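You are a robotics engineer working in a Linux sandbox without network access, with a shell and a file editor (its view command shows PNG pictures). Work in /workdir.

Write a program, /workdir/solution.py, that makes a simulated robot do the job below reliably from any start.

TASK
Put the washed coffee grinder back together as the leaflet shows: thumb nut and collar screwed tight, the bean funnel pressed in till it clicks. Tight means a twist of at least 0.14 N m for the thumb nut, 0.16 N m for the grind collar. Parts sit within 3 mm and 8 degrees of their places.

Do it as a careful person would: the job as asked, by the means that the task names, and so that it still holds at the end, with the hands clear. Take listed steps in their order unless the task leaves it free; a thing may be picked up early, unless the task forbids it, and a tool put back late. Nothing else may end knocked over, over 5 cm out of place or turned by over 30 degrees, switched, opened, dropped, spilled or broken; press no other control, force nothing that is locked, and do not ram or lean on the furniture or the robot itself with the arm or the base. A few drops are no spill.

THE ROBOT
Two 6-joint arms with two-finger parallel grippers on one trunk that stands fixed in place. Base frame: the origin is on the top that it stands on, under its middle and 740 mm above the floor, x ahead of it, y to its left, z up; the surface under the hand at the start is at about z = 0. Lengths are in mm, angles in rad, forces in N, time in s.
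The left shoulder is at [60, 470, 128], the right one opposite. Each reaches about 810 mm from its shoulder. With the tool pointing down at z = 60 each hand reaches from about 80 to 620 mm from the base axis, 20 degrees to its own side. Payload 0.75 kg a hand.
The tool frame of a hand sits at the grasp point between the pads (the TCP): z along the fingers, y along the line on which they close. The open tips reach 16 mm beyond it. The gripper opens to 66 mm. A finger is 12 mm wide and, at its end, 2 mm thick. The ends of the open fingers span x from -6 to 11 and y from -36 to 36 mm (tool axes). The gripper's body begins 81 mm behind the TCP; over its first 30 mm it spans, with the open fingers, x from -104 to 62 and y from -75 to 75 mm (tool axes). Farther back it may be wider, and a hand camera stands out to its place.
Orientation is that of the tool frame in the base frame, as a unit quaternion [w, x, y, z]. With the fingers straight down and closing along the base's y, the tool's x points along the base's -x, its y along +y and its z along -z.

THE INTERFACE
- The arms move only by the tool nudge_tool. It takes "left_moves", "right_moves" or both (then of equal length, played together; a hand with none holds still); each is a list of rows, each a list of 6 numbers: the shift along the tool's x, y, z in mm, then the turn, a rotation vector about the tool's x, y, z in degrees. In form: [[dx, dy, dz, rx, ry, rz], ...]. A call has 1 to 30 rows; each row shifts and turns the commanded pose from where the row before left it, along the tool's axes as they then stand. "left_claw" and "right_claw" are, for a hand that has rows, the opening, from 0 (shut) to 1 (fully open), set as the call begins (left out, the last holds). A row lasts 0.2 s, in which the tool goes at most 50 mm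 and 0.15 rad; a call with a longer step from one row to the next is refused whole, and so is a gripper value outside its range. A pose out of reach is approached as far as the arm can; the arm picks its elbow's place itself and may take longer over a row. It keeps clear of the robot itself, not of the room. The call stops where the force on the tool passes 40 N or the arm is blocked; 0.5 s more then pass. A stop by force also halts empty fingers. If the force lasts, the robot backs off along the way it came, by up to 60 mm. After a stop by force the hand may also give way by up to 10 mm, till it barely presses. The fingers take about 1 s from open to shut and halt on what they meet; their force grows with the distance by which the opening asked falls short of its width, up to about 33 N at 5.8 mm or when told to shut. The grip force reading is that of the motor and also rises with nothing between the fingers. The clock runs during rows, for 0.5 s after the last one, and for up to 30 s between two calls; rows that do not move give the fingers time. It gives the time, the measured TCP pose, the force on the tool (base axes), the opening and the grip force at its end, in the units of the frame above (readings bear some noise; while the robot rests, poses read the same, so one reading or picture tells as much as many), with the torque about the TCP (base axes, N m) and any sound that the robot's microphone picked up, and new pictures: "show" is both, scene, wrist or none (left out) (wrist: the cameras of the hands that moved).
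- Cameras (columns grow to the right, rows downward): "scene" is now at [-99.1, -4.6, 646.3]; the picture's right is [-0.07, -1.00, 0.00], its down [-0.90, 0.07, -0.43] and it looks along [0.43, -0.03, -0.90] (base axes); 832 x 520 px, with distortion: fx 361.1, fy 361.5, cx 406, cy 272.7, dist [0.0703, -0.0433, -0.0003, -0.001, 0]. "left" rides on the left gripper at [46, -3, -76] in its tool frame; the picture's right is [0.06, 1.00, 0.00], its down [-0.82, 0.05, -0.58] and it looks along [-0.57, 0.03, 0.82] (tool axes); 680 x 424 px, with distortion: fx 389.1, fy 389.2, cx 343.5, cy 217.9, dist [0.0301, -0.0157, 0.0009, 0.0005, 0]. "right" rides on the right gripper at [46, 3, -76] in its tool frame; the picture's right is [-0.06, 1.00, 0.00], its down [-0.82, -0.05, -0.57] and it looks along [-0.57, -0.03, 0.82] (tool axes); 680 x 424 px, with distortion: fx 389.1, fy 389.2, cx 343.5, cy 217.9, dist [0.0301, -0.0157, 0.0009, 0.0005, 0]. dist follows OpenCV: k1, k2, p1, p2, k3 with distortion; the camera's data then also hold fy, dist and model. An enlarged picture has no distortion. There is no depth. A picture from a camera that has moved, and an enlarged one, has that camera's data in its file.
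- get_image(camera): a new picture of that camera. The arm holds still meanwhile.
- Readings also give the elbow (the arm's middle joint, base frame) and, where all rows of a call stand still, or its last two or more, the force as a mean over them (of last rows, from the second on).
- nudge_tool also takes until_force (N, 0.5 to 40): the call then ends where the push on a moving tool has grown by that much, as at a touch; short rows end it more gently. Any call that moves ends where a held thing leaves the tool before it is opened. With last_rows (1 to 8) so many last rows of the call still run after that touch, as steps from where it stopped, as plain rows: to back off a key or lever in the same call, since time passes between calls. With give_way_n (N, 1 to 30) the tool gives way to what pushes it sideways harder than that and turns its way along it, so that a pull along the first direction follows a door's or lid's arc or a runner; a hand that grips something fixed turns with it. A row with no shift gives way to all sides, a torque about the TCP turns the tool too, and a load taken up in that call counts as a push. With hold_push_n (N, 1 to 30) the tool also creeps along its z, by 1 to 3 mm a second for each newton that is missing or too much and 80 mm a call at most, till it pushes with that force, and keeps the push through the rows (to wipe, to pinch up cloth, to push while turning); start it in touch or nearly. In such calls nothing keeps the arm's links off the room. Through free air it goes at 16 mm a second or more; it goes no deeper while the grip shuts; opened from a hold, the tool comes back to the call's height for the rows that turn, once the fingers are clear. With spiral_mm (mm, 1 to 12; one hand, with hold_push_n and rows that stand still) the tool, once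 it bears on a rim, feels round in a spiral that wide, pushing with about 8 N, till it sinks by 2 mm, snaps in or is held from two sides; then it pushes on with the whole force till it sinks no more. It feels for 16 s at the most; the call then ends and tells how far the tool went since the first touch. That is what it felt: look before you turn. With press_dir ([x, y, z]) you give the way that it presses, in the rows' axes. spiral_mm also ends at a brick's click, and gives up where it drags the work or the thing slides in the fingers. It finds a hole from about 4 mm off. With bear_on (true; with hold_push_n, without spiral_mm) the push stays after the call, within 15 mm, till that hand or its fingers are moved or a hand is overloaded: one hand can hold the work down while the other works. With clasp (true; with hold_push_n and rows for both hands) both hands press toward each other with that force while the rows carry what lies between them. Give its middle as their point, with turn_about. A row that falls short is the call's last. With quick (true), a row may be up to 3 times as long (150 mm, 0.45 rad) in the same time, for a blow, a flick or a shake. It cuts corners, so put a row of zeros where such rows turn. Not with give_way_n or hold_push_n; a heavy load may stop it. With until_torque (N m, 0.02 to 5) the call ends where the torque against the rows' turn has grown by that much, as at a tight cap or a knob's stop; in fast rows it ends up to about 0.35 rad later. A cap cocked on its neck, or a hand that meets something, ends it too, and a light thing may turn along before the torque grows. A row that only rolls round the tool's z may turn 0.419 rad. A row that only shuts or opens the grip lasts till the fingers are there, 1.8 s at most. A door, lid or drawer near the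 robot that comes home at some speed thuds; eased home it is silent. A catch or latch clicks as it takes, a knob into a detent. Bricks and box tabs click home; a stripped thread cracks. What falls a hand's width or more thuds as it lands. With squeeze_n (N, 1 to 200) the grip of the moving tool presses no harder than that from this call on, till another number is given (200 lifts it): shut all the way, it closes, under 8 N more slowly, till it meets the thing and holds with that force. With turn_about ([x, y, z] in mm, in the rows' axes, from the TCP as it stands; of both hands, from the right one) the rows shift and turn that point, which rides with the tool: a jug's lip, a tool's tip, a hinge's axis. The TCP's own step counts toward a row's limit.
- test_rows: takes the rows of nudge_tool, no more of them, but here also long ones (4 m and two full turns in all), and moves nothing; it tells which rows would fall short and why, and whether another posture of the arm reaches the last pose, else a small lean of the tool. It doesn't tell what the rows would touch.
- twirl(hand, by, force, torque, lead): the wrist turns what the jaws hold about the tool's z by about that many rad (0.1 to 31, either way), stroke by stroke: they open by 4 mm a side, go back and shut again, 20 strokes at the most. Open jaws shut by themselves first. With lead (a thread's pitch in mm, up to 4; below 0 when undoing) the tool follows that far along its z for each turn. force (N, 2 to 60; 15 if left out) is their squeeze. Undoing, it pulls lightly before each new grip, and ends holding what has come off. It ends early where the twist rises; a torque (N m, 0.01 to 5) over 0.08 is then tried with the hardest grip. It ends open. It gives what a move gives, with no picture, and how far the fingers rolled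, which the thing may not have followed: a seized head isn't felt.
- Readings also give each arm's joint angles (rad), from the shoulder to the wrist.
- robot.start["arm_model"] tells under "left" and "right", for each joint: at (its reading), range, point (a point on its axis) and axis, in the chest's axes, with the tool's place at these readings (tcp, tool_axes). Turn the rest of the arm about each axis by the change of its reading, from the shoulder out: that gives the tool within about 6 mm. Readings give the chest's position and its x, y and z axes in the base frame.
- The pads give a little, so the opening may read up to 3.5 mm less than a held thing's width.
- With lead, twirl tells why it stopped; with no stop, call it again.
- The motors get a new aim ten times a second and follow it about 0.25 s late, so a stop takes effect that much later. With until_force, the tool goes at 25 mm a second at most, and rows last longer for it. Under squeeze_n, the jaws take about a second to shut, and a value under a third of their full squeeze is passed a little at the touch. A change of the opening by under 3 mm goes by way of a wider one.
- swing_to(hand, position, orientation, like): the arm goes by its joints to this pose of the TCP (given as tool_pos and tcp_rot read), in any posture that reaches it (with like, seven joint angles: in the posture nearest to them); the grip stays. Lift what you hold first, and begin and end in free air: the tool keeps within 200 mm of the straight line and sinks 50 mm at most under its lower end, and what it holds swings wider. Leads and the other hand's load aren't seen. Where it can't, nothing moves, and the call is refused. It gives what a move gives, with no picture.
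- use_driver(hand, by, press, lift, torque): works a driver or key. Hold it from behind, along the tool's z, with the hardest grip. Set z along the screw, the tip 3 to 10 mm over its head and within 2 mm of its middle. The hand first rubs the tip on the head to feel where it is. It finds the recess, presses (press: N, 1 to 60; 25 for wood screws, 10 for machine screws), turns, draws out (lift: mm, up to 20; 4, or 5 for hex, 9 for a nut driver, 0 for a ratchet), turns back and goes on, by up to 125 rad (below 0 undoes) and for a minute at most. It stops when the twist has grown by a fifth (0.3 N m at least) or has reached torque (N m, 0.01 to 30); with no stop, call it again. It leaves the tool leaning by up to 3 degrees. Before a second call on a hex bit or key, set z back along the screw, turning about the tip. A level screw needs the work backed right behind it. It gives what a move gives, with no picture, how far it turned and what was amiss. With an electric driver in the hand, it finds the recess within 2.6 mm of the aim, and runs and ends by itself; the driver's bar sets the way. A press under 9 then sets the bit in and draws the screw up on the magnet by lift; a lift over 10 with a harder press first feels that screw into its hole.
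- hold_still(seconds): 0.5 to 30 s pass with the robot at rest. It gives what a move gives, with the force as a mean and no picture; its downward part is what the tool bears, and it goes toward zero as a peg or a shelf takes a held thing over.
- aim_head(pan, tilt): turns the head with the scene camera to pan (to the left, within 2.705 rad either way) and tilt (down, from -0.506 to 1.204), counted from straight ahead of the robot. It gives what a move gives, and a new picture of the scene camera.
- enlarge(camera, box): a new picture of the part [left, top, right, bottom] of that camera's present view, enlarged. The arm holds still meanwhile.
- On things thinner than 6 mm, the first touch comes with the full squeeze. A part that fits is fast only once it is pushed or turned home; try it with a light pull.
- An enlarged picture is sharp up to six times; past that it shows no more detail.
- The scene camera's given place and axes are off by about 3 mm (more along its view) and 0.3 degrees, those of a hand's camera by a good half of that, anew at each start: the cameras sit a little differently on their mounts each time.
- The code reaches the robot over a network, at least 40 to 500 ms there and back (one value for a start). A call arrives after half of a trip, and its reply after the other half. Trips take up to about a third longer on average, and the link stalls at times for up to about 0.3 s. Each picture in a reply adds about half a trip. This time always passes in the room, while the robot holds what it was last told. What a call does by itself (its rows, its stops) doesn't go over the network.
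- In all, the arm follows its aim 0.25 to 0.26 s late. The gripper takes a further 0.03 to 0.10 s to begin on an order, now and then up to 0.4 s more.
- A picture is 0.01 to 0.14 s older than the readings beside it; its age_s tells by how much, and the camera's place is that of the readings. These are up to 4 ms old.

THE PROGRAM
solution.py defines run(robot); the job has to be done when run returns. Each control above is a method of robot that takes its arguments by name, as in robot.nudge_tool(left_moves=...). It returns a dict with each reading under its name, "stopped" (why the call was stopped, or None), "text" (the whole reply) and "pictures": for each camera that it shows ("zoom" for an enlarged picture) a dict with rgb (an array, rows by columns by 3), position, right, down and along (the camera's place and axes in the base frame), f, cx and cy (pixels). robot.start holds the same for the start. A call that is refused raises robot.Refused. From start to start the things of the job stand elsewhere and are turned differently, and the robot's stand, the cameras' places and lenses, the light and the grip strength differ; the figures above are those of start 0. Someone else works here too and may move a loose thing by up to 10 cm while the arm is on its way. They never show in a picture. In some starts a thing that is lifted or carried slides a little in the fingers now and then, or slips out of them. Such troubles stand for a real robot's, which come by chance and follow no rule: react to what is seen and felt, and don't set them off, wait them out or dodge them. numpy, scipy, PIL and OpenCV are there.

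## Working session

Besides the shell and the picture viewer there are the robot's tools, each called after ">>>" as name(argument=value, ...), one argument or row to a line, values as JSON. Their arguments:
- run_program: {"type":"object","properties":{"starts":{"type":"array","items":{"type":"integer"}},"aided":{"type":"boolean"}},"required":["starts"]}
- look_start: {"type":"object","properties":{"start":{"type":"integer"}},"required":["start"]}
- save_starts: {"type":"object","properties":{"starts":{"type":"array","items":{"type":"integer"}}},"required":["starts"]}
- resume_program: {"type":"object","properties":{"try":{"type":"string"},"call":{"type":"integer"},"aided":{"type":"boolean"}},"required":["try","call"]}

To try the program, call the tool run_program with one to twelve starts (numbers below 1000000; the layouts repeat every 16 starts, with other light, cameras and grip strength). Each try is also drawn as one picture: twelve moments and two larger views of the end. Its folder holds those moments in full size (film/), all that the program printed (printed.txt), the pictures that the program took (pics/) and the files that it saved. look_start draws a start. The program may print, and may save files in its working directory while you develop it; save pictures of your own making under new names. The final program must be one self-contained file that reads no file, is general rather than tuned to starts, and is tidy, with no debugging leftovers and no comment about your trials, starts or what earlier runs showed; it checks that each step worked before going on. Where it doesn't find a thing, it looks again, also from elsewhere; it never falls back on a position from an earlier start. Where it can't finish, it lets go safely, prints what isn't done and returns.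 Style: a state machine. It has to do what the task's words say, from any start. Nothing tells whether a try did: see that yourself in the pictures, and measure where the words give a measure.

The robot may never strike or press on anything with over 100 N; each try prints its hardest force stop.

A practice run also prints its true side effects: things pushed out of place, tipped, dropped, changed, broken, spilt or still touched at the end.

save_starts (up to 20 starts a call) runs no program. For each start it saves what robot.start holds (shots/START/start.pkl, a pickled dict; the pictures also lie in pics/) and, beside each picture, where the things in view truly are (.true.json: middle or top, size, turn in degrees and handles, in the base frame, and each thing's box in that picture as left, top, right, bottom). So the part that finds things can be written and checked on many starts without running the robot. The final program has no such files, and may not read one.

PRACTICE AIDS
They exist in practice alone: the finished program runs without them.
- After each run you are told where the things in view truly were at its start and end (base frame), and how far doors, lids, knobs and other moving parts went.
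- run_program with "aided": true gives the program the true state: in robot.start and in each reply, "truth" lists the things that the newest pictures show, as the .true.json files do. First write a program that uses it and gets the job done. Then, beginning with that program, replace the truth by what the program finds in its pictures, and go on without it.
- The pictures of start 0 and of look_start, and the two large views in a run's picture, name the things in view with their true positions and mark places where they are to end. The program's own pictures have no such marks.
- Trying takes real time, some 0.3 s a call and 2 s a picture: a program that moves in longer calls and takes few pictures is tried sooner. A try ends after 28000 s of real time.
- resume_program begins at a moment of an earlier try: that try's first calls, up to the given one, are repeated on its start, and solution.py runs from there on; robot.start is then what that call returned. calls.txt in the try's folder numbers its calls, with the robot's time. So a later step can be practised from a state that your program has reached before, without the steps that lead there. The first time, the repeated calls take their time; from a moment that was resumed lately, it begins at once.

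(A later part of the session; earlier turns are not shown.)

```bash
cd /workdir && cat src/g_rig.py src/i_find.py
```

```text
# ---------------------------------------------------------------- moving and looking

STILL = [0.0] * 6
HAND_BOXES = [((-32, 32), (-75, 75), (-104, -80)), ((-106, -58), (-23, 23), (-140, -90)),
              ((-62, 25), (-28, 28), (-215, -100)), ((34, 62), (-12, 12), (-102, -72))]


class Trouble(Exception):
    """A step did not go as planned."""


def rod(a, b, radius):
    """A square bar from a to b."""
    side = unit(np.cross(b - a, (0.01, 0.02, 1)))
    up = unit(np.cross(side, b - a))
    corners = np.array([side + up, side - up, -side - up, up - side]) * radius
    return Block(a + corners, b + corners, drawn=False)


class Rig:
    """The robot, and the belief about where its hands and the things truly are."""

    def __init__(self, robot):
        self.robot, self.reply = robot, robot.start
        self.arms = [Arm(side, robot.start) for side in ("left", "right")]
        self.belief = Belief()
        self.carrier = {}
        self.latched = False
        self.lenses = {arm: View(robot.start["pictures"][arm.side]) for arm in self.arms}
        self.overview = View(robot.start["pictures"]["scene"])
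        self.belief.put("scene", np.eye(4), spread([2.5, 2.5, 4], 0.35))
        for arm in self.arms:
            place = arm.jacobian(np.array([1, 0.2, 1.2, 0, 1.6, 0]))[:3] / 7
            self.belief.put(arm.side, np.zeros(6), inv(np.diag(OFFSET_SPREAD ** -2) + place.T @ place))
            mount = inv(arm.forward(arm.joints)) @ self.lenses[arm].pose
            self.belief.put((arm.side, "camera"), mount, spread(2.0, 0.22))

    def call(self, control, **arguments):
        reply = getattr(self.robot, control)(**arguments)
        if "left_tool_pos" in reply:
            self.reply = reply
            for sound in re.findall("snap|click|pop", str(reply.get("heard"))):
                self.latched = sound != "pop"
            for arm in self.arms:
                before = arm.joints
                arm.read(reply)
                self.belief.loosen(arm.side, np.diag(OFFSET_DRIFT ** 2) * norm(arm.joints - before))
        return reply

    # Poses in the room, as believed.

    def tool(self, arm, q=None):
        return arm.forward((arm.joints if q is None else q) + self.belief[arm.side])

    def joints_for(self, arm, tool):
        return arm.inverse(tool) - self.belief[arm.side]

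    def where(self, thing):
        carrier = self.carrier[thing]
        if carrier is None:
            return self.belief[thing]
        return (self.tool(carrier) if isinstance(carrier, Arm) else self.where(carrier)) @ self.belief[thing]

    def note(self, thing, at, cov, carrier=None):
        self.carrier[thing] = carrier
        self.belief.put(thing, at, cov)

    def forget(self, thing):
        self.carrier.pop(thing, None)

    def hand_over(self, thing, carrier, cov):
        """From now on a thing moves with an arm, with another thing, or (None) not at all."""
        def measure():
            if carrier is None:
                return self.where(thing)
            return inv(self.tool(carrier) if isinstance(carrier, Arm) else self.where(carrier)) @ self.where(thing)

        self.belief.derive(thing, measure, cov)
        self.carrier[thing] = carrier

    def other(self, arm):
        return self.arms[arm is self.arms[0]]

    def held(self, arm):
        return next((thing for thing, carrier in self.carrier.items() if carrier is arm), None)

    # Moving.

    def nudge(self, arm, rows, **options):
        """Plays rows on one arm; False if the robot stopped or fell short of them."""
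        reply = self.call("nudge_tool", **{arm.side + "_moves": rows}, **options)
        if not (reply["stopped"] or any("out of reach" in key for key in reply)):
            return True
        arm.halt()
        if "left the tool" in str(reply["stopped"]):
            self.forget(self.held(arm))
            raise Trouble("a part slipped out of the fingers")
        return False

    def drive(self, arm, path, pace=45, free=True):
        """Plays a path of joint angles, through free air or in touch with something."""
        start = arm.joints
        rows = arm.rows(arm.lead(path), pace) + [STILL]
        if not all(self.nudge(arm, rows[k:k + 30]) for k in range(0, len(rows), 30)):
            raise Trouble("the arm was stopped")
        if free:
            arm.learn_sag(np.abs(arm.joints - start)[:5].max())

    def straight(self, arm, goal, start=None):
        """Joint angles along the straight line of the tool to a pose."""
        start = self.tool(arm) if start is None else start
        step = to_twist(inv(start) @ goal)
        count = int(max(norm(step[:3]) / 12, norm(step[3:]) / 0.1)) + 1
        shares = np.r_[min(0.5, 1.5 / (norm(step[:3]) + 1e-6)), np.arange(1, count + 1) / count]
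        return [self.joints_for(arm, start @ from_twist(step * share)) for share in shares]

    def slide(self, arm, goal, pace=12, free=True):
        self.drive(arm, self.straight(arm, goal), pace, free)

    def bear(self, arm, depth=0.0):
        """Aims so many mm under the tool, with no push against the joints' friction that a jolt could set free."""
        arm.slid = arm.holding(self.joints_for(arm, raised(self.tool(arm), -depth)))
        if not self.nudge(arm, arm.rows([arm.slid], 4) + [STILL]):
            raise Trouble("the arm was stopped")

    def settle(self, arm, goal, point, level, height, tries=5, pace=12):
        """Moves until a point of the tool is where the pose `goal` has it."""
        for _ in range(tries):
            miss = apply(self.tool(arm), point) - apply(goal, point)
            turn = norm(to_twist(inv(goal) @ self.tool(arm))[3:])
            if norm(miss[:2]) < level and abs(miss[2]) < height and turn < 0.8 * DEG:
                break
            self.slide(arm, goal, pace)

    def roll(self, arm, by, **options):
        """Turns only the last joint, clockwise; False if the robot stopped early."""
        count = int(abs(by) / 0.4) + 1
        ran = self.nudge(arm, [[0, 0, 0, 0, 0, by / count / DEG]] * count + [STILL] * 2, **options)
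        if ran:
            arm.aim = arm.aim + (0, 0, 0, 0, 0, arm.sign * by)
            arm.slid = np.r_[arm.slid[:5], arm.holding(arm.joints)[5]]
        return ran

    def twist(self, arm):
        """The twist with which the hand turns something clockwise."""
        return -arm.forward(arm.joints)[:3, 2] @ self.reply[arm.side + "_moment"]

    def set_gap(self, arm, gap, squeeze=200):
        claw = {arm.side + "_claw": float(np.clip(gap / FULL_GAP, 0, 1))}
        if not self.nudge(arm, [STILL], squeeze_n=squeeze, **claw):
            raise Trouble("the fingers were stopped")

    # Looking.

    def hand_view(self, arm):
        self.nudge(arm, [STILL], show="wrist")
        view, q = View(self.reply["pictures"][arm.side]), arm.joints
        view.camera = lambda: self.tool(arm, q) @ self.belief[arm.side, "camera"]
        view.cover = lambda: Group((finger_cover(arm.gap), self.tool(arm, q)))
        self.belief.loosen(arm.side, np.eye(6) * 3e-4 ** 2)
        return view

    def scene_view(self, picture):
        view = View(picture)
        given = view.pose
        view.camera = lambda: given @ self.belief["scene"]
        view.cover = lambda: Group(*[self.arm_cover(arm) for arm in self.arms], POLE)
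        return view

    def aim_head(self, pan, tilt):
        self.overview = self.scene_view(self.call("aim_head", pan=pan, tilt=tilt)["pictures"]["scene"])
        return self.overview

    def enlarge(self, middle, width):
        size = np.array([self.overview.width, self.overview.height])
        half = size * width / size[0] / 2
        middle = np.clip(middle, half, size - half)
        window = np.round(np.r_[middle - half, middle + half]).astype(int).tolist()
        return self.call("enlarge", camera="scene", box=window)["pictures"]["zoom"]

    def close_view(self, point):
        """An enlarged picture of the scene around a point."""
        return self.scene_view(self.enlarge(self.overview.project(point), self.overview.width / 3.2))

    def wide_view(self, points, zoom=2.5):
        """One sharp picture of the scene around many points, put together from enlarged ones."""
        over = self.overview
        pixels = over.project(points).clip(0, (over.width, over.height))
        low, span = pixels.min(0), np.ptp(pixels, axis=0)
        width = 1.06 * max(span[0] / 3, span[1] / 2 * over.width / over.height)
        tiles = [self.enlarge(low + span * (u, v), width) for u in (1 / 6, 1 / 2, 5 / 6) for v in (1 / 4, 3 / 4)]
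        focal, (cx, cy) = zoom * over.focal[0], zoom * (over.centre - low)
        canvas = np.empty((*(zoom * span[::-1]).astype(int), 3), np.uint8)
        canvas[:] = np.median(tiles[3]["rgb"], (0, 1))
        for tile in tiles:
            scale = focal / tile["f"]
            warp = np.array([[scale, 0, cx - scale * tile["cx"]], [0, scale, cy - scale * tile["cy"]]])
            cv2.warpAffine(np.ascontiguousarray(tile["rgb"]), warp, canvas.shape[1::-1], canvas,
                           borderMode=cv2.BORDER_TRANSPARENT)
        return self.scene_view({**tiles[0], "rgb": canvas, "f": focal, "cx": cx, "cy": cy})

    def arm_cover(self, arm):
        elbow, tool = arm.links(arm.joints + self.belief[arm.side])
        hand = Group(finger_cover(arm.gap), *[box(*b, drawn=False) for b in HAND_BOXES])
        return Group((hand, tool), rod(arm.shoulder, elbow, 45),
                     rod(elbow, apply(tool, (0, 0, -HAND_LENGTH)), 40),
                     (Group(post(105, 0, 25), post(70, 0, 130)), shift(*arm.shoulder[:2], 0)))

    def prepare(self, view, without=()):
        """Puts a view where it is believed to be, with all that may hide things in it."""
        view.pose = view.camera()
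        view.blockers = [view.cover()] + [Group((thing.shape, self.where(thing)))
                                          for thing in self.carrier if thing not in without]

    def fit(self, view, shape, place, slack=0.0, turns=(0,)):
        """Fits a shape near the pose that `place` gives."""
        def measure():
            return inv(view.camera()) @ place()

        cov = self.belief.scatter(measure) + spread(0.15, 0.1) + slack
        fit = search(view, shape, place(), cov, turns=turns)
        fit.learn = lambda: self.belief.learn(measure, inv(view.pose) @ fit.pose, cov, fit.cov)
        return fit

    def match(self, view, shape, place, least):
        """Fits a shape, and learns from it if it is there."""
        fit = self.fit(view, shape, place)
        if fit.holds(least):
            fit.learn()
        return fit.holds(least)

    def locate(self, view, thing, least=None):
        self.prepare(view, [thing])
        return self.match(view, thing.shape, lambda: self.where(thing), least or thing.clarity)

    def follow(self, view, thing, play, least=None):
        """Like locate, for a thing that may have moved by as much as the covariance `play`."""
        self.prepare(view, [thing])
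        least = least or thing.clarity
        near, far = (self.fit(view, thing.shape, lambda: self.where(thing), slack) for slack in (0.0, play))
        if far.holds(least) and far.support > near.support + 0.05 and far.found() > near.found():
            self.belief.loosen(thing, play)
            near = far
        if near.holds(least):
            near.learn()
        return near.holds(least)

    def is_gone(self, view, thing):
        """Whether a view should show a thing well, and does not."""
        self.prepare(view, [thing])
        fit = self.fit(view, thing.shape, lambda: self.where(thing))
        return fit.count >= 40 and not fit.holds(0.24)

    def read_turn(self, view, part):
        """Learns how a round part with a key is turned; False if the view does not tell."""
        self.prepare(view, [part])
        turn, margin = likeliest_turn(view, part.shape, self.where(part), part.period)
        if margin > 3 and abs(turn) > 4 * DEG:
            self.belief.derive(part, lambda: self.belief[part] @ rot_z(turn), spread(0.3, [0, 0, 3]))
            self.locate(view, part, 0.25)
        return margin > 3

    def read_ends(self, view, part):
        """Turns a lying part end for end if the view shows it better that way."""
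        self.prepare(view, [part])
        middle = apply(self.where(part), (0, 0, part.height / 2))
        swap = inv(self.where(part)) @ about(middle, (0, 0, PI)) @ self.where(part)
        same, swapped = (self.fit(view, part.shape, lambda: self.where(part) @ turn, spread(2, 2))
                         for turn in (np.eye(4), swap))
        if swapped.support > same.support + 0.03:
            self.belief.derive(part, lambda: self.belief[part] @ swap, spread(1, 1))
            self.locate(view, part)

    def check_camera(self, arm, view):
        """Learns from the empty fingers how the camera sits on the hand."""
        view.pose, view.blockers = view.camera(), []
        return self.match(view, make_fingers(arm.gap), lambda: self.tool(arm), 0.45)


# ---------------------------------------------------------------- finding things

TABLE = grid_points((-20, 680), (-600, 600), (0, 60), 100)
GROUND = grid_points((0, 660), (-580, 580), (10, 10), 9.9)
CELL = 50.0


def standing(sideways, turn=0.0, at=np.eye(4)):
    """Covariance of the pose `at` of something that rests on a level surface."""
    return spread([sideways, sideways, 0.1], [0.05, 0.05, turn + 0.01], pose(at[:3, :3].T))


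def has_heading(part, at):
    """Whether a part's outline changes as it is turned on the table."""
    return part is CHUTE or has_fallen(at)


def likeliest(view, shape, guesses, cov, count, apart):
    """Fits of a standing shape from the best few starts near some guesses, best first."""
    starts = []
    for _, at in sorted((found for guess in guesses for found in proposals(view, shape, guess, cov)),
                        key=lambda found: -found[0]):
        if all(norm(to_twist(inv(at) @ other) * [1, 1, 1, 50, 50, 50]) > apart for other in starts):
            starts.append(at)
        if len(starts) == count:
            break
    fits = [refine(view, shape, refine(view, shape, at, cov).pose, cov) for at in starts]
    return sorted(fits, key=lambda fit: -fit.merit())


def outline(view, thing, at):
    """The convex outline of a thing in a picture."""
    edges = thing.shape.edges(apply(inv(at), view.pose[:3, 3]), 6.0)
    return cv2.convexHull(view.project(apply(at, edges[:, :3])).clip(-500, 3000).astype(np.int32))


def tint(view, part, at):
    """Shade, redness and yellowness of a part against the table around it."""
    hull = outline(view, part, at)
    left, top, width, height = cv2.boundingRect(hull)
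    corner = np.maximum((left - width // 2, top - height // 2), 0)
    patch = view.rgb[corner[1]:max(0, top + 3 * height // 2), corner[0]:max(0, left + 3 * width // 2)] + 4.0
    mask = np.zeros(patch.shape[:2], np.uint8)
    if mask.size:
        cv2.fillConvexPoly(mask, (hull - corner).astype(np.int32), 1)
    if mask.all() or not mask.any():
        return np.full(3, 9.0)
    ratio = np.log(patch[mask == 1] / np.percentile(patch[mask == 0], 75, axis=0))
    return np.r_[np.percentile(ratio.mean(1), 35), np.percentile(-np.diff(ratio), 70, axis=0)]


def likeness(view, part, fit):
    """How well a fit's edges and colour suit a part."""
    off = np.abs(tint(view, part, fit.pose) - part.tint) - (0.4, 0.15, 0.3)
    return fit.merit() - 0.5 * norm(off.clip(0))


def find_body(rig, view):
    """Looks for the grinder around the largest green patch."""
    rig.prepare(view, list(rig.carrier))
    colour = cv2.blur(view.rgb, (5, 5)) + 6.0
    colour = np.log(colour / np.median(colour, (0, 1)))
    green = (colour[..., 1] - colour[..., 0] > 0.35) & (colour[..., 1] - colour[..., 2] > -0.1)
    count, _, stats, middles = cv2.connectedComponentsWithStats(green.astype(np.uint8))
    if count < 2:
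        return False
    column = view.on_level(middles[1:][[stats[1:, cv2.CC_STAT_AREA].argmax()]], 110)[0]
    guesses = [shift(*column[:2], 0) @ rot_z(turn) @ shift(-30, 0, 0) for turn in TURNS]
    for fit in likeliest(view, BODY.shape, guesses, standing(15, 4), 5, 10)[:1]:
        if fit.holds(0.35):
            rig.note(BODY, upright(fit.pose), standing(8, 3))
            return rig.locate(view, BODY, 0.35)
    return False


def find_leaflet(rig, view):
    """Looks for the leaflet, which stands behind the parts and faces the robot."""
    rig.prepare(view, [LEAFLET])
    view.blockers = view.blockers[1:]
    guesses = [shift(*spot) @ rot_z(turn) for spot in grid_points((420, 740), (-480, 480), (0, 0), 80)
               for turn in np.arange(-2, 3) * 12 * DEG]
    for fit in likeliest(view, LEAFLET.shape, guesses, standing(16, 3), 8, 15)[:1]:
        if fit.holds(0.45):
            rig.note(LEAFLET, upright(fit.pose), standing(6, 2))
    return LEAFLET in rig.carrier


def find_on_seat(rig, view, part):
    """Looks whether a part has fallen into its place, or onto the guide above it."""
    rig.note(part, part.seat_at((part.seat[2, 3] + part.entry) / 2), spread([2, 2, 8], [4, 4, 0]), BODY)
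    if not (rig.locate(view, part, 0.5) and rig.where(part)[2, 3] > part.seat[2, 3] - 4):
        rig.forget(part)


def free_ground(rig):
    """Points just above the table where no known thing stands."""
    return GROUND[Room(rig, rig.arms[0]).distances(GROUND) > 8]


def unexplained(rig, view):
    """Free ground at which a view shows more than the bare table."""
    edges = view.slopes(3).max(0)
    for thing in rig.carrier:
        rig.prepare(view, [thing])
        for pixel in view.project(apply(rig.where(thing), visible_edges(view, thing.shape, rig.where(thing))[:, :3])):
            cv2.circle(edges, pixel.astype(int).tolist(), 14 if thing is LEAFLET else 9, 0, -1)
    rig.prepare(view)
    ground = free_ground(rig)
    ground = ground[view.sees(ground)]
    columns, rows = view.project(ground).astype(int).T
    return ground[cv2.blur(edges, (25, 25))[rows, columns] > 0.3]


def is_vacant(rig, view, part, at):
    """Whether a part could stand somewhere and be seen there, given the known things."""
    rig.prepare(view)
    points = apply(at, part_points(part) * (0.7, 0.7, 1))
    middle = tuple(view.project(points.mean(0)))
    behind = any(cv2.pointPolygonTest(outline(view, thing, rig.where(thing)), middle, False) > 0
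                 for thing in rig.carrier if thing in PARTS and view.inside(view.project(rig.where(thing)[:3, 3])))
    return not behind and view.sees(points).mean() > 0.4 and Room(rig, rig.arms[0]).distances(points).min() > 0


def candidates(rig, view, kinds):
    """Poses at which some (part, way of resting) might be on the unexplained ground: (merit, part, pose)."""
    cells, counts = np.unique(np.round(unexplained(rig, view)[:, :2] / CELL), axis=0, return_counts=True)
    view.blockers = []
    for part, rest in kinds:
        turns, cov = (TURNS, standing(11, 6, rest)) if has_heading(part, rest) else ([0], standing(11))
        guesses = [shift(*cell * CELL, 0) @ rot_z(turn) @ rest for cell in cells[counts > 1] for turn in turns]
        for fit in likeliest(view, part.shape, guesses, cov, 6, 12):
            yield likeness(view, part, fit), part, upright(fit.pose @ inv(rest)) @ rest


def find_parts(rig, view, parts, fallen=None):
    """Looks for parts anywhere in a view, and notes those that it shows clearly.

    They are taken to stand upright, all but the one that may have fallen.
    """
    plain = [(part, np.eye(4)) for part in parts if part not in (CHUTE, fallen)]
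    others = [(part, rest) for part in parts if part in (CHUTE, fallen)
              for rest in part.rests[:None if part is fallen else 1]]
    for kinds in filter(None, (plain, others)):
        for merit, part, at in sorted(candidates(rig, view, kinds), key=lambda found: -found[0]):
            if merit > 0.45 and part not in rig.carrier and is_vacant(rig, view, part, at):
                rig.note(part, at, standing(8, 4 if part.period or has_heading(part, at) else 0, at))
                if not rig.locate(view, part):
                    rig.forget(part)


def places_to_search(rig, view):
    """Ground where a missing part may be, as (x, y, z, weight): unexplained in a view, or hidden."""
    odd = unexplained(rig, view)
    rig.prepare(view, [LEAFLET])
    ground = free_ground(rig)
    hidden = ground[~view.sees(ground)]
    places = np.vstack([np.c_[odd, np.full(len(odd), 3.0)], np.c_[hidden, np.ones(len(hidden))]])
    places[:, 3] *= np.exp(-norm(places[:, :3] - rig.where(BODY)[:3, 3], axis=1) / 200)
    return places
```

```bash
cd /workdir && cat src/h_plan.py src/f_arm.py
```

```text
# ---------------------------------------------------------------- choosing grips and ways

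FINGERTIP = np.array([(-1.3, 0, 15.5), (8.6, 0, 15.5)])
FINGER = np.array([[(-1.3, 0, 15.5), (8.6, 0, 15.5), (8.6, 2, 15.5), (-1.3, 2, 15.5)],
                   [(-15.3, 3.6, -25), (16.5, 4.3, -25), (16.7, 19.2, -25), (-15.3, 19.2, -25)],
                   [(-30, 5, -62), (30, 5, -62), (30, 29, -62), (-30, 29, -62)]])
PAD = (3.6, 0, 11)
POLE = Group(post(55, 0, 35), rod(np.zeros(3), np.array([-130.0, 0, 600]), 28))
ARM_BASE = Group(post(105, 0, 25), box((-85, 85), (-85, 85), (0, 50)), post(75, 0, 150))


def grid_points(xs, ys, zs, pitch):
    axes = [np.linspace(a, b, int((b - a) / pitch) + 2) if b > a else [a] for a, b in (xs, ys, zs)]
    return np.stack(np.meshgrid(*axes), -1).reshape(-1, 3)


@functools.lru_cache(256)
def hand_points(gap, above=15.5):
    """Points all over a hand with its fingers `gap` apart, from `above` on its z upward."""
    finger = np.vstack([np.linspace(a, b, 5).reshape(-1, 3) for a, b in zip(FINGER, FINGER[1:])])
    finger = finger[finger[:, 2] <= above] + (0, gap / 2, 0)
    rail, *rest = [grid_points(*b, pitch) for b, pitch in zip(HAND_BOXES, (22, 26, 45, 30))]
    rail[:, 0] *= np.interp(np.abs(rail[:, 1]), (20, 75), (1, 0.65))
    return np.vstack([rail, *rest, finger, finger * (1, -1, 1)])


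def part_points(part):
    rim = part.radius * np.c_[np.cos(TURNS[::2]), np.sin(TURNS[::2]), np.zeros(12)]
    return np.vstack([rim, rim + (0, 0, part.height), rim / 2])


def raised(at, by):
    return shift(0, 0, by) @ at


def upright(at):
    return shift(at[0, 3], at[1, 3], 0) @ rot_z(yaw_of(at))


def has_fallen(at):
    return tilt_of(at) > 35 * DEG


def about(point, turn):
    """A rotation, given as a vector, about a point."""
    return shift(*point) @ from_twist(np.r_[0, 0, 0, turn]) @ shift(*np.negative(point))


def cheapest(options):
    return sorted((option for option in options if option[0] < np.inf), key=lambda option: option[0])


class Grip:
    """The tool's pose in a part's frame.

    It leans about the line on which the fingers close.  Where room is short it also stands
    askew to the part, which then squares itself up between the closing fingers.  A fallen part
    is approached along the fingers, and may be stood up on an edge, from which it tips upright.
    """

    def __init__(self, part, hold, turn=0.0, lean=0.0, skew=(0, 0), fallen=False):
        self.hold, self.lean, self.skew = hold, lean, np.array([skew[0], 0, skew[1]])
        self.opening = min(FULL_GAP, hold.width + 2 * part.spare + 50 * norm(skew))
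        self.rise = max(part.height - hold.tips + 10, fallen * (part.radius + 16))
        tool = downward(turn, lean)
        x, y, _ = apply(rot_z(turn), (*hold.spot, 0)) - apply(tool, PAD)
        self.square = shift(x, y, hold.tips - apply(tool, FINGERTIP)[:, 2].min()) @ tool
        self.pose = self.square @ about(PAD, self.skew)
        self.cost = 2.5 * lean ** 2 + 0.5 * (lean < 0) + 4 * norm(skew)
        self.back, self.resting = np.array([0, 0, 1.0]), np.eye(4)
        if fallen:
            self.back = -self.pose[:3, 2]
            tipped = about(np.zeros(3), (lean - np.clip(lean, -44 * DEG, 44 * DEG)) * tool[:3, 1])
            self.resting = raised(tipped, -apply(tipped, part.points)[:, 2].min())

    def backed(self, by):
        return shift(*by * self.back) @ self.pose


def all_grips(part, fallen):
    steep = np.array([60, 68, 76] if fallen else []) * DEG
    return [Grip(part, hold, turn, lean, skew, fallen) for hold in part.holds for turn in hold.turns
            for lean in [*hold.leans, *steep, *-steep] for skew in hold.skews]


class Room:
    """What an arm has to keep clear of while the other arm is parked."""

    def __init__(self, rig, arm, without=()):
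        self.rig, self.arm = rig, arm
        self.solids = [(thing.hull, inv(rig.where(thing)), thing.radius) for thing in rig.carrier
                       if thing not in without and rig.carrier[thing] is not arm]
        self.solids += [(POLE, np.eye(4), 170)] + [(ARM_BASE, shift(*-a.shoulder[:2], 0), 120)
                                                   for a in rig.arms]
        self.wall = max([620] + [rig.where(t)[0, 3] + min(t.radius, 100) + 20 for t in rig.carrier])

    def distances(self, points, most=60.0):
        found = np.minimum(most, self.wall - points[:, 0])
        for hull, back, radius in self.solids:
            local = apply(back, points)
            near = np.hypot(local[:, 0], local[:, 1]) < radius + most
            if near.any():
                found[near] = np.minimum(found[near], hull.distance(local[near]))
        return found

    def clearance(self, postures, points, low=1.0):
        """The least room, over some joint angles, for the forearm and points that ride on the tool.

        Room above the table counts `low` times.
        """
        links = [self.arm.links(q + self.rig.belief[self.arm.side]) for q in postures]
        hand = np.vstack([apply(tool, points) for _, tool in links])
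        forearm = np.vstack([np.linspace(apply(tool, (0, 0, -HAND_LENGTH)), elbow, 10) for elbow, tool in links])
        return min(self.distances(hand).min(), self.distances(forearm, 90).min() - 32, low * hand[:, 2].min())

    def strain(self, q):
        """How awkward a posture is for the arm; infinite out of its range."""
        if not in_range(q) or levers(q) @ (UPPER_ARM, FOREARM, 0) < 140:
            return np.inf
        edge = np.minimum(q - JOINT_LOW, JOINT_HIGH - q).clip(None, 0.3) / 0.3
        return 0.5 * q[3] ** 2 + 0.04 * q[5] ** 2 + ((1 - edge) ** 2).sum()

    def cost(self, tools, points, wanted=25):
        """How awkward and tight the worst of some tool poses is."""
        postures = [self.rig.joints_for(self.arm, tool) for tool in tools]
        if not all(map(in_range, postures)):
            return np.inf
        room = self.clearance(postures, points, low=wanted)
        tight = 3 * max(0, 1 - room / wanted) ** 2 + 0.5 * max(0, 10 - room) if room > 3 else np.inf
        return max(map(self.strain, postures)) + tight

    def way_to(self, goal, points):
        """Joint angles to pass on the way to `goal`, well clear of everything; None if none."""
        start = self.arm.joints

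        def clear(a, b):
            count = int(np.abs(b - a) @ [500, 500, 400, 250, 250, 100] / 22) + 2
            return self.clearance(np.linspace(a, b, count), points)

        ends = [min(30, clear(q, q) - 2) for q in (start, goal)]
        if clear(start, goal) >= min(ends):
            return [goal]
        rng, best = np.random.default_rng(0), (-np.inf, None)
        for attempt in range(120):
            bold = 0.15 + attempt / 150
            vias = [start + share * (goal - start) + bold * rng.normal([0, -0.7, 0.1, 0, 0.2, 0],
                                                                       [0.3, 0.5, 0.7, 0, 0.5, 0])
                    for share in sorted(rng.uniform([0, 0.5], [0.5, 1]))]
            if max(map(self.strain, vias)) == np.inf:
                continue
            room = np.inf
            for a, b, need in zip([start, *vias], [*vias, goal], (ends[0], 30, ends[1])):
                room = min(room, clear(a, b) - need)
                if room < best[0]:
                    break
            if room > best[0]:
                best = room, [*vias, goal]
            if room >= 0:
                break
        return best[1] if best[0] > -min(12, min(ends) / 2) else None

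    def way_out(self, points):
        """Joint angles along the short straight move that gains the most room."""
        tool, ways = self.rig.tool(self.arm), []
        for direction in filter(any, itertools.product((-1, 0, 1), (-1, 0, 1), (0, 1))):
            way = self.rig.straight(self.arm, shift(*60 * unit(np.array(direction))) @ tool)
            if all(map(in_range, way)):
                ways.append((-3 * self.clearance(way, points) - self.clearance(way[-1:], points), way))
        return cheapest(ways)[0][1] if ways else []

    def viewpoints(self, spots, distance, near=None):
        """Tool poses from which the hand's camera sees some spots, cheapest first: (cost, pose)."""
        arm, middle, options = self.arm, spots.mean(0), []
        lens, points = self.rig.lenses[arm], hand_points(FULL_GAP)
        lens.blockers = [Group(*[(hull, inv(back)) for hull, back, _ in self.solids])]
        for swing in np.arange(-4, 5) * 0.3:
            for lean in np.array([-24, -12, 0, 12, 24]) * DEG:
                for away in distance * np.array([1, 1.3, 1.7]):
                    tool = downward(arm.heading(middle) + swing, lean)
                    camera = tool @ self.rig.belief[arm.side, "camera"]
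                    move = shift(*(middle - apply(camera, (0, -0.15 * away, away))))
                    cost = self.cost([move @ tool], points, wanted=45) + away / distance + lean ** 2
                    if cost < np.inf:
                        lens.pose = move @ camera
                        cost += 5 * (1 - lens.sees(spots).mean())
                        if near is not None:
                            cost += 0.5 * norm(to_twist(inv(near) @ tool)[3:])
                        options.append((cost, move @ tool))
        return cheapest(options)


def take_cost(room, grip, at):
    return room.cost([at @ grip.pose, at @ grip.backed(grip.rise)], hand_points(grip.opening))


def seat_options(room, part, grip_pose, width, headroom=0.0):
    """Ways to hold a part over its seat, cheapest first: (cost, the part's turn)."""
    body, points = room.rig.where(BODY), hand_points(min(FULL_GAP, width + 8), above=-20)
    turns = np.arange(0, 2 * PI - 0.01, part.period) if part.period else TURNS
    return cheapest((room.cost([body @ part.seat_at(z, turn) @ grip_pose
                                for z in (part.release, part.approach + headroom)], points, wanted=15), turn)
                    for turn in turns)


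def rest_options(room, grip, spot):
    """Ways to hold a part on a spot of the table, cheapest first: (cost, the part's pose)."""
    facing = room.arm.heading(spot[:3, 3]) - np.arctan2(-grip.square[0, 1], grip.square[1, 1])
    poses = [spot @ rot_z(facing + turn) @ grip.resting for turn in np.arange(-3, 4) * PI / 6]
    return cheapest((room.cost([at @ grip.square, raised(at @ grip.square, grip.rise)],
                               hand_points(grip.opening)), at) for at in poses)


class Planner:
    """Chooses how one part gets to its seat: at once, or by way of a handier spot."""

    def __init__(self, rig, part):
        self.rig, self.part, self.grips = rig, part, all_grips(part, False)
        self.rooms = {arm: Room(rig, arm, [part]) for arm in rig.arms}
        self.seatings = {}

    def takes(self, at):
        """Ways to take the part where it stands at a pose, cheapest first: (cost, arm, grip)."""
        grips = all_grips(self.part, True) if has_fallen(at) else self.grips
        return cheapest((take_cost(room, grip, at) + grip.cost, arm, grip)
                        for arm, room in self.rooms.items() for grip in grips)

    def seat_cost(self, arm, grip):
        period = self.part.period
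        key = arm, grip.hold, grip.lean, period and round(yaw_of(grip.square @ rot_x(PI)) % period, 2)
        if key not in self.seatings:
            seats = grip.hold.seats and grip.lean in grip.hold.leans
            options = seats and seat_options(self.rooms[arm], self.part, grip.square, grip.hold.width, 15)
            self.seatings[key] = options[0][0] if options else np.inf
        return self.seatings[key]

    def direct(self, at):
        return cheapest((cost + self.seat_cost(arm, grip), arm, grip, None) for cost, arm, grip in self.takes(at))

    def free_spots(self):
        room, points = self.rooms[self.rig.arms[0]], part_points(self.part)
        spots = [shift(x, y, 0) for x in range(150, 480, 40) for y in range(-240, 241, 40)]
        return [spot for spot in spots if room.distances(apply(spot, points)).min() > 32]

    def relays(self, at):
        takes = {}
        for take in self.takes(at):
            takes.setdefault((take[1], take[2].hold, take[2].lean), take)
        lasts = cheapest((self.seat_cost(arm, grip) + grip.cost, arm, grip)
                         for arm in self.rig.arms for grip in self.grips)
        legs, keyed = [], self.part.period == 2 * PI
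        for _, placer, last in lasts[:1]:
            for spot in self.free_spots():
                for second, _ in rest_options(self.rooms[placer], last, spot)[:1]:
                    firsts = ([(cost + more, arm, grip, rest)
                               for more, rest in rest_options(self.rooms[arm], grip, spot)[:7 if keyed else 1]]
                              for cost, arm, grip in takes.values())
                    legs += [(leg[0] + second, leg) for leg in next(filter(None, firsts), [])]
        return cheapest((then[0] + first / 2, arm, grip, rest)
                        for _, (first, arm, grip, rest) in cheapest(legs)[:30 if keyed else 6]
                        for then in self.direct(upright(rest))[:1])

    def options(self, relay_cost):
        """All the ways, cheapest first: (cost, arm, grip, resting pose or None)."""
        at = self.rig.where(self.part)
        options = self.direct(at)
        if not options or options[0][0] > relay_cost:
            options += [(cost + relay_cost, *rest) for cost, *rest in self.relays(at)]
        return cheapest(options)


# ---------------------------------------------------------------- the arms
# Joints: waist, shoulder, elbow, forearm roll, wrist pitch, wrist roll.

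UPPER_ARM, UPPER_BEND = np.hypot(59.55, 300), np.arctan2(59.55, 300)
FOREARM, HAND_LENGTH = 300.0, 199.7
LAST_LINK = pose([[0, 0, 1], [0, 1, 0], [-1, 0, 0]], (HAND_LENGTH, 0, 0))
JOINT_LOW = np.array([-2.9, -1.6, 0.52, -1.6, 0.25, -2.95])
JOINT_HIGH = np.array([2.9, 1.12, 2.95, 1.6, 2.12, 2.95])
# How far a joint's reading is from the truth, and how that changes as the arm moves.
OFFSET_SPREAD = np.array([30, 20, 20, 50, 50, 50]) * 1e-3
OFFSET_DRIFT = np.array([2, 3, 3, 4, 4, 4]) * 1e-3
# How far a joint stays from its command: by friction, by the weight of each link, and by chance.
STICTION = np.array([1.7, 8, 6.3, 1.8, 2.8, 2.2]) * 1e-3
DROOP = np.array([[0, 15, 0, 0, 0, 0], [0, 7.5, 11, 0, 0, 0], [0, 4, -2.5, 0, 6.3, 0]]) * 1e-3
SAG_SPREAD = np.array([1, 10, 8, 2, 5, 2]) * 1e-3
SAG_DRIFT = np.array([2, 4, 4, 2, 3, 2]) * 1e-3
SAG_NOISE = np.array([1.5, 4, 4, 3, 4, 4]) * 1e-3


def levers(q):
    """How far the upper arm, the forearm and the hand stick out sideways, from -1 to 1."""
    return np.sin([q[1] + UPPER_BEND, q[1] + q[2], q[1] + q[2] + q[4]])


class Arm:
    """Kinematics of one arm, its last readings and the joint angles it is told to hold.

    aim: the command.  slid: the command without the push that overcomes friction.
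    The robot does not tell its command, so `aim` is estimated together with the joints' sag.
    """

    def __init__(self, side, start):
        self.side, self.sign = side, -1.0 if side == "left" else 1.0
        chest = pose(np.transpose(start["chest axes"]), start["chest position"])
        self.shoulder = apply(chest, start["arm_model"][side]["point"][1])
        self.read(start)
        self.sag, self.cov = np.zeros(6), np.diag(np.r_[SAG_SPREAD ** 2, np.zeros(6)])
        self.halt()

    def links(self, q):
        """The elbow's place and the tool's pose at these joint angles."""
        turn = rot_z(self.sign * q[0])
        lean = q[1] + UPPER_BEND
        elbow = self.shoulder + apply(turn, UPPER_ARM * np.array([np.sin(lean), 0, np.cos(lean)]))
        wrist = shift(*elbow) @ turn @ rot_y(q[1] + q[2] - PI / 2) @ shift(FOREARM, 0, 0)
        return elbow, wrist @ rot_x(self.sign * q[3]) @ rot_y(q[4]) @ rot_x(self.sign * q[5]) @ LAST_LINK

    def forward(self, q):
        return self.links(q)[1]

    def inverse(self, tool):
        """Joint angles for a tool pose; the elbow stays straight where it is out of reach."""
        wrist = tool[:3, 3] - HAND_LENGTH * tool[:3, 2] - self.shoulder
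        heading = np.arctan2(wrist[1], wrist[0])
        cosine = (wrist @ wrist - UPPER_ARM ** 2 - FOREARM ** 2) / (2 * UPPER_ARM * FOREARM)
        bend = np.arccos(np.clip(cosine, -1, 1))
        rise = (np.arctan2(wrist[2], np.hypot(wrist[0], wrist[1]))
                + np.arctan2(FOREARM * np.sin(bend), UPPER_ARM + FOREARM * np.cos(bend)))
        m = (rot_z(heading) @ rot_y(bend - rise))[:3, :3].T @ tool[:3, :3] @ LAST_LINK[:3, :3].T
        return np.array([self.sign * heading, PI / 2 - rise - UPPER_BEND, bend + UPPER_BEND,
                         self.sign * np.arctan2(m[1, 0], -m[2, 0]), np.arccos(np.clip(m[0, 0], -1, 1)),
                         self.sign * np.arctan2(m[0, 1], m[0, 2])])

    def jacobian(self, q):
        """Twists of the tool, in its own frame, for each joint."""
        back = inv(self.forward(q))
        return np.transpose([to_twist(back @ self.forward(q + d)) for d in np.eye(6) * 1e-5]) / 1e-5

    def heading(self, point):
        return np.arctan2(point[1] - self.shoulder[1], point[0] - self.shoulder[0])

    def read(self, reply):
        """Takes a reply's readings; the tool's place makes the rounded joint angles finer."""
        q = np.delete(np.array(reply[self.side + "_joint angles"], float), 2)
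        tool = pose(Rotation.from_quat(np.roll(reply[self.side + "_tcp_rot"], -1)).as_matrix(),
                    reply[self.side + "_tool_pos"])
        scale = np.repeat([0.08, 7e-4], 3)
        jac = self.jacobian(q) / scale[:, None]
        miss = to_twist(inv(self.forward(q)) @ tool) / scale
        self.joints = q + np.linalg.solve(jac.T @ jac + np.eye(6) / 6e-4 ** 2, jac.T @ miss)
        self.gap = reply[self.side + "_finger_gap"]

    def halt(self):
        """Takes in that the robot has set its command to about where the arm is."""
        self.aim, self.slid = self.joints, self.holding(self.joints)
        self.cov[6:, 6:] += spread(3.5, 1.15, self.forward(self.joints))

    def holding(self, q):
        """The command that would hold the joints at these angles if they had no friction."""
        return q + self.sag - levers(q) @ DROOP

    def learn_sag(self, moved):
        """Takes in where the joints came to rest after a move through free air."""
        to_joints = np.linalg.solve(self.jacobian(self.joints), adjoint(inv(self.forward(self.joints))))
        slope, miss = np.hstack([np.eye(6), -to_joints]), self.slid - self.holding(self.joints)
        self.cov[:6, :6] += np.diag(SAG_DRIFT ** 2 * moved + (SAG_NOISE / 3) ** 2)
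        total = slope @ self.cov @ slope.T + np.diag(SAG_NOISE ** 2)
        gain = self.cov @ slope.T @ inv(total) / max(1.0, miss @ inv(total) @ miss / 20)
        step = gain @ miss
        self.cov -= gain @ slope @ self.cov
        self.sag = self.sag + step[:6]
        self.aim, self.slid = self.aim + to_joints @ step[6:], self.slid + to_joints @ step[6:]

    def lead(self, path):
        """Commands that bring the joints along a path in spite of their sag and friction."""
        aims, aim = [], self.aim
        for q in path:
            step = self.holding(q) - self.slid
            friction = STICTION * (1, 1 + levers(q)[0], 1, 1, 1, 1)
            push = np.where(np.abs(step) > 7e-4, np.sign(step) * friction, aim - self.slid)
            self.slid = self.holding(q)
            aim = self.slid + push
            aims.append(aim)
        return aims

    def rows(self, aims, pace):
        """Rows of nudge_tool that take the command through these joint angles."""
        rows = []
        for aim in aims:
            reach = np.abs(aim - self.aim) @ [600, 600, 500, 200, 200, 0]
            step = to_twist(inv(self.forward(self.aim)) @ self.forward(aim))
            count = int(max(norm(step[:3]) / pace, norm(step[3:]) / 0.12, reach / 110)) + 1
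            while True:
                poses = [self.forward(q) for q in np.linspace(self.aim, aim, count + 1)]
                steps = np.array([to_twist(inv(a) @ b) for a, b in zip(poses, poses[1:])])
                if norm(steps[:, :3], axis=1).max() < 48 and norm(steps[:, 3:], axis=1).max() < 0.14:
                    break
                count += 1
            rows += np.c_[steps[:, :3], steps[:, 3:] / DEG].tolist()
            self.aim = aim
        return rows


def in_range(q, spare=0.0):
    return bool((q > JOINT_LOW + spare).all() and (q < JOINT_HIGH - spare).all())


def downward(yaw, lean=0.0):
    """Tool pointing down, leaning toward `yaw`, with its camera on the side away from `yaw`."""
    return rot_z(yaw) @ rot_y(-lean) @ np.diag([-1.0, 1, -1, 1])
```

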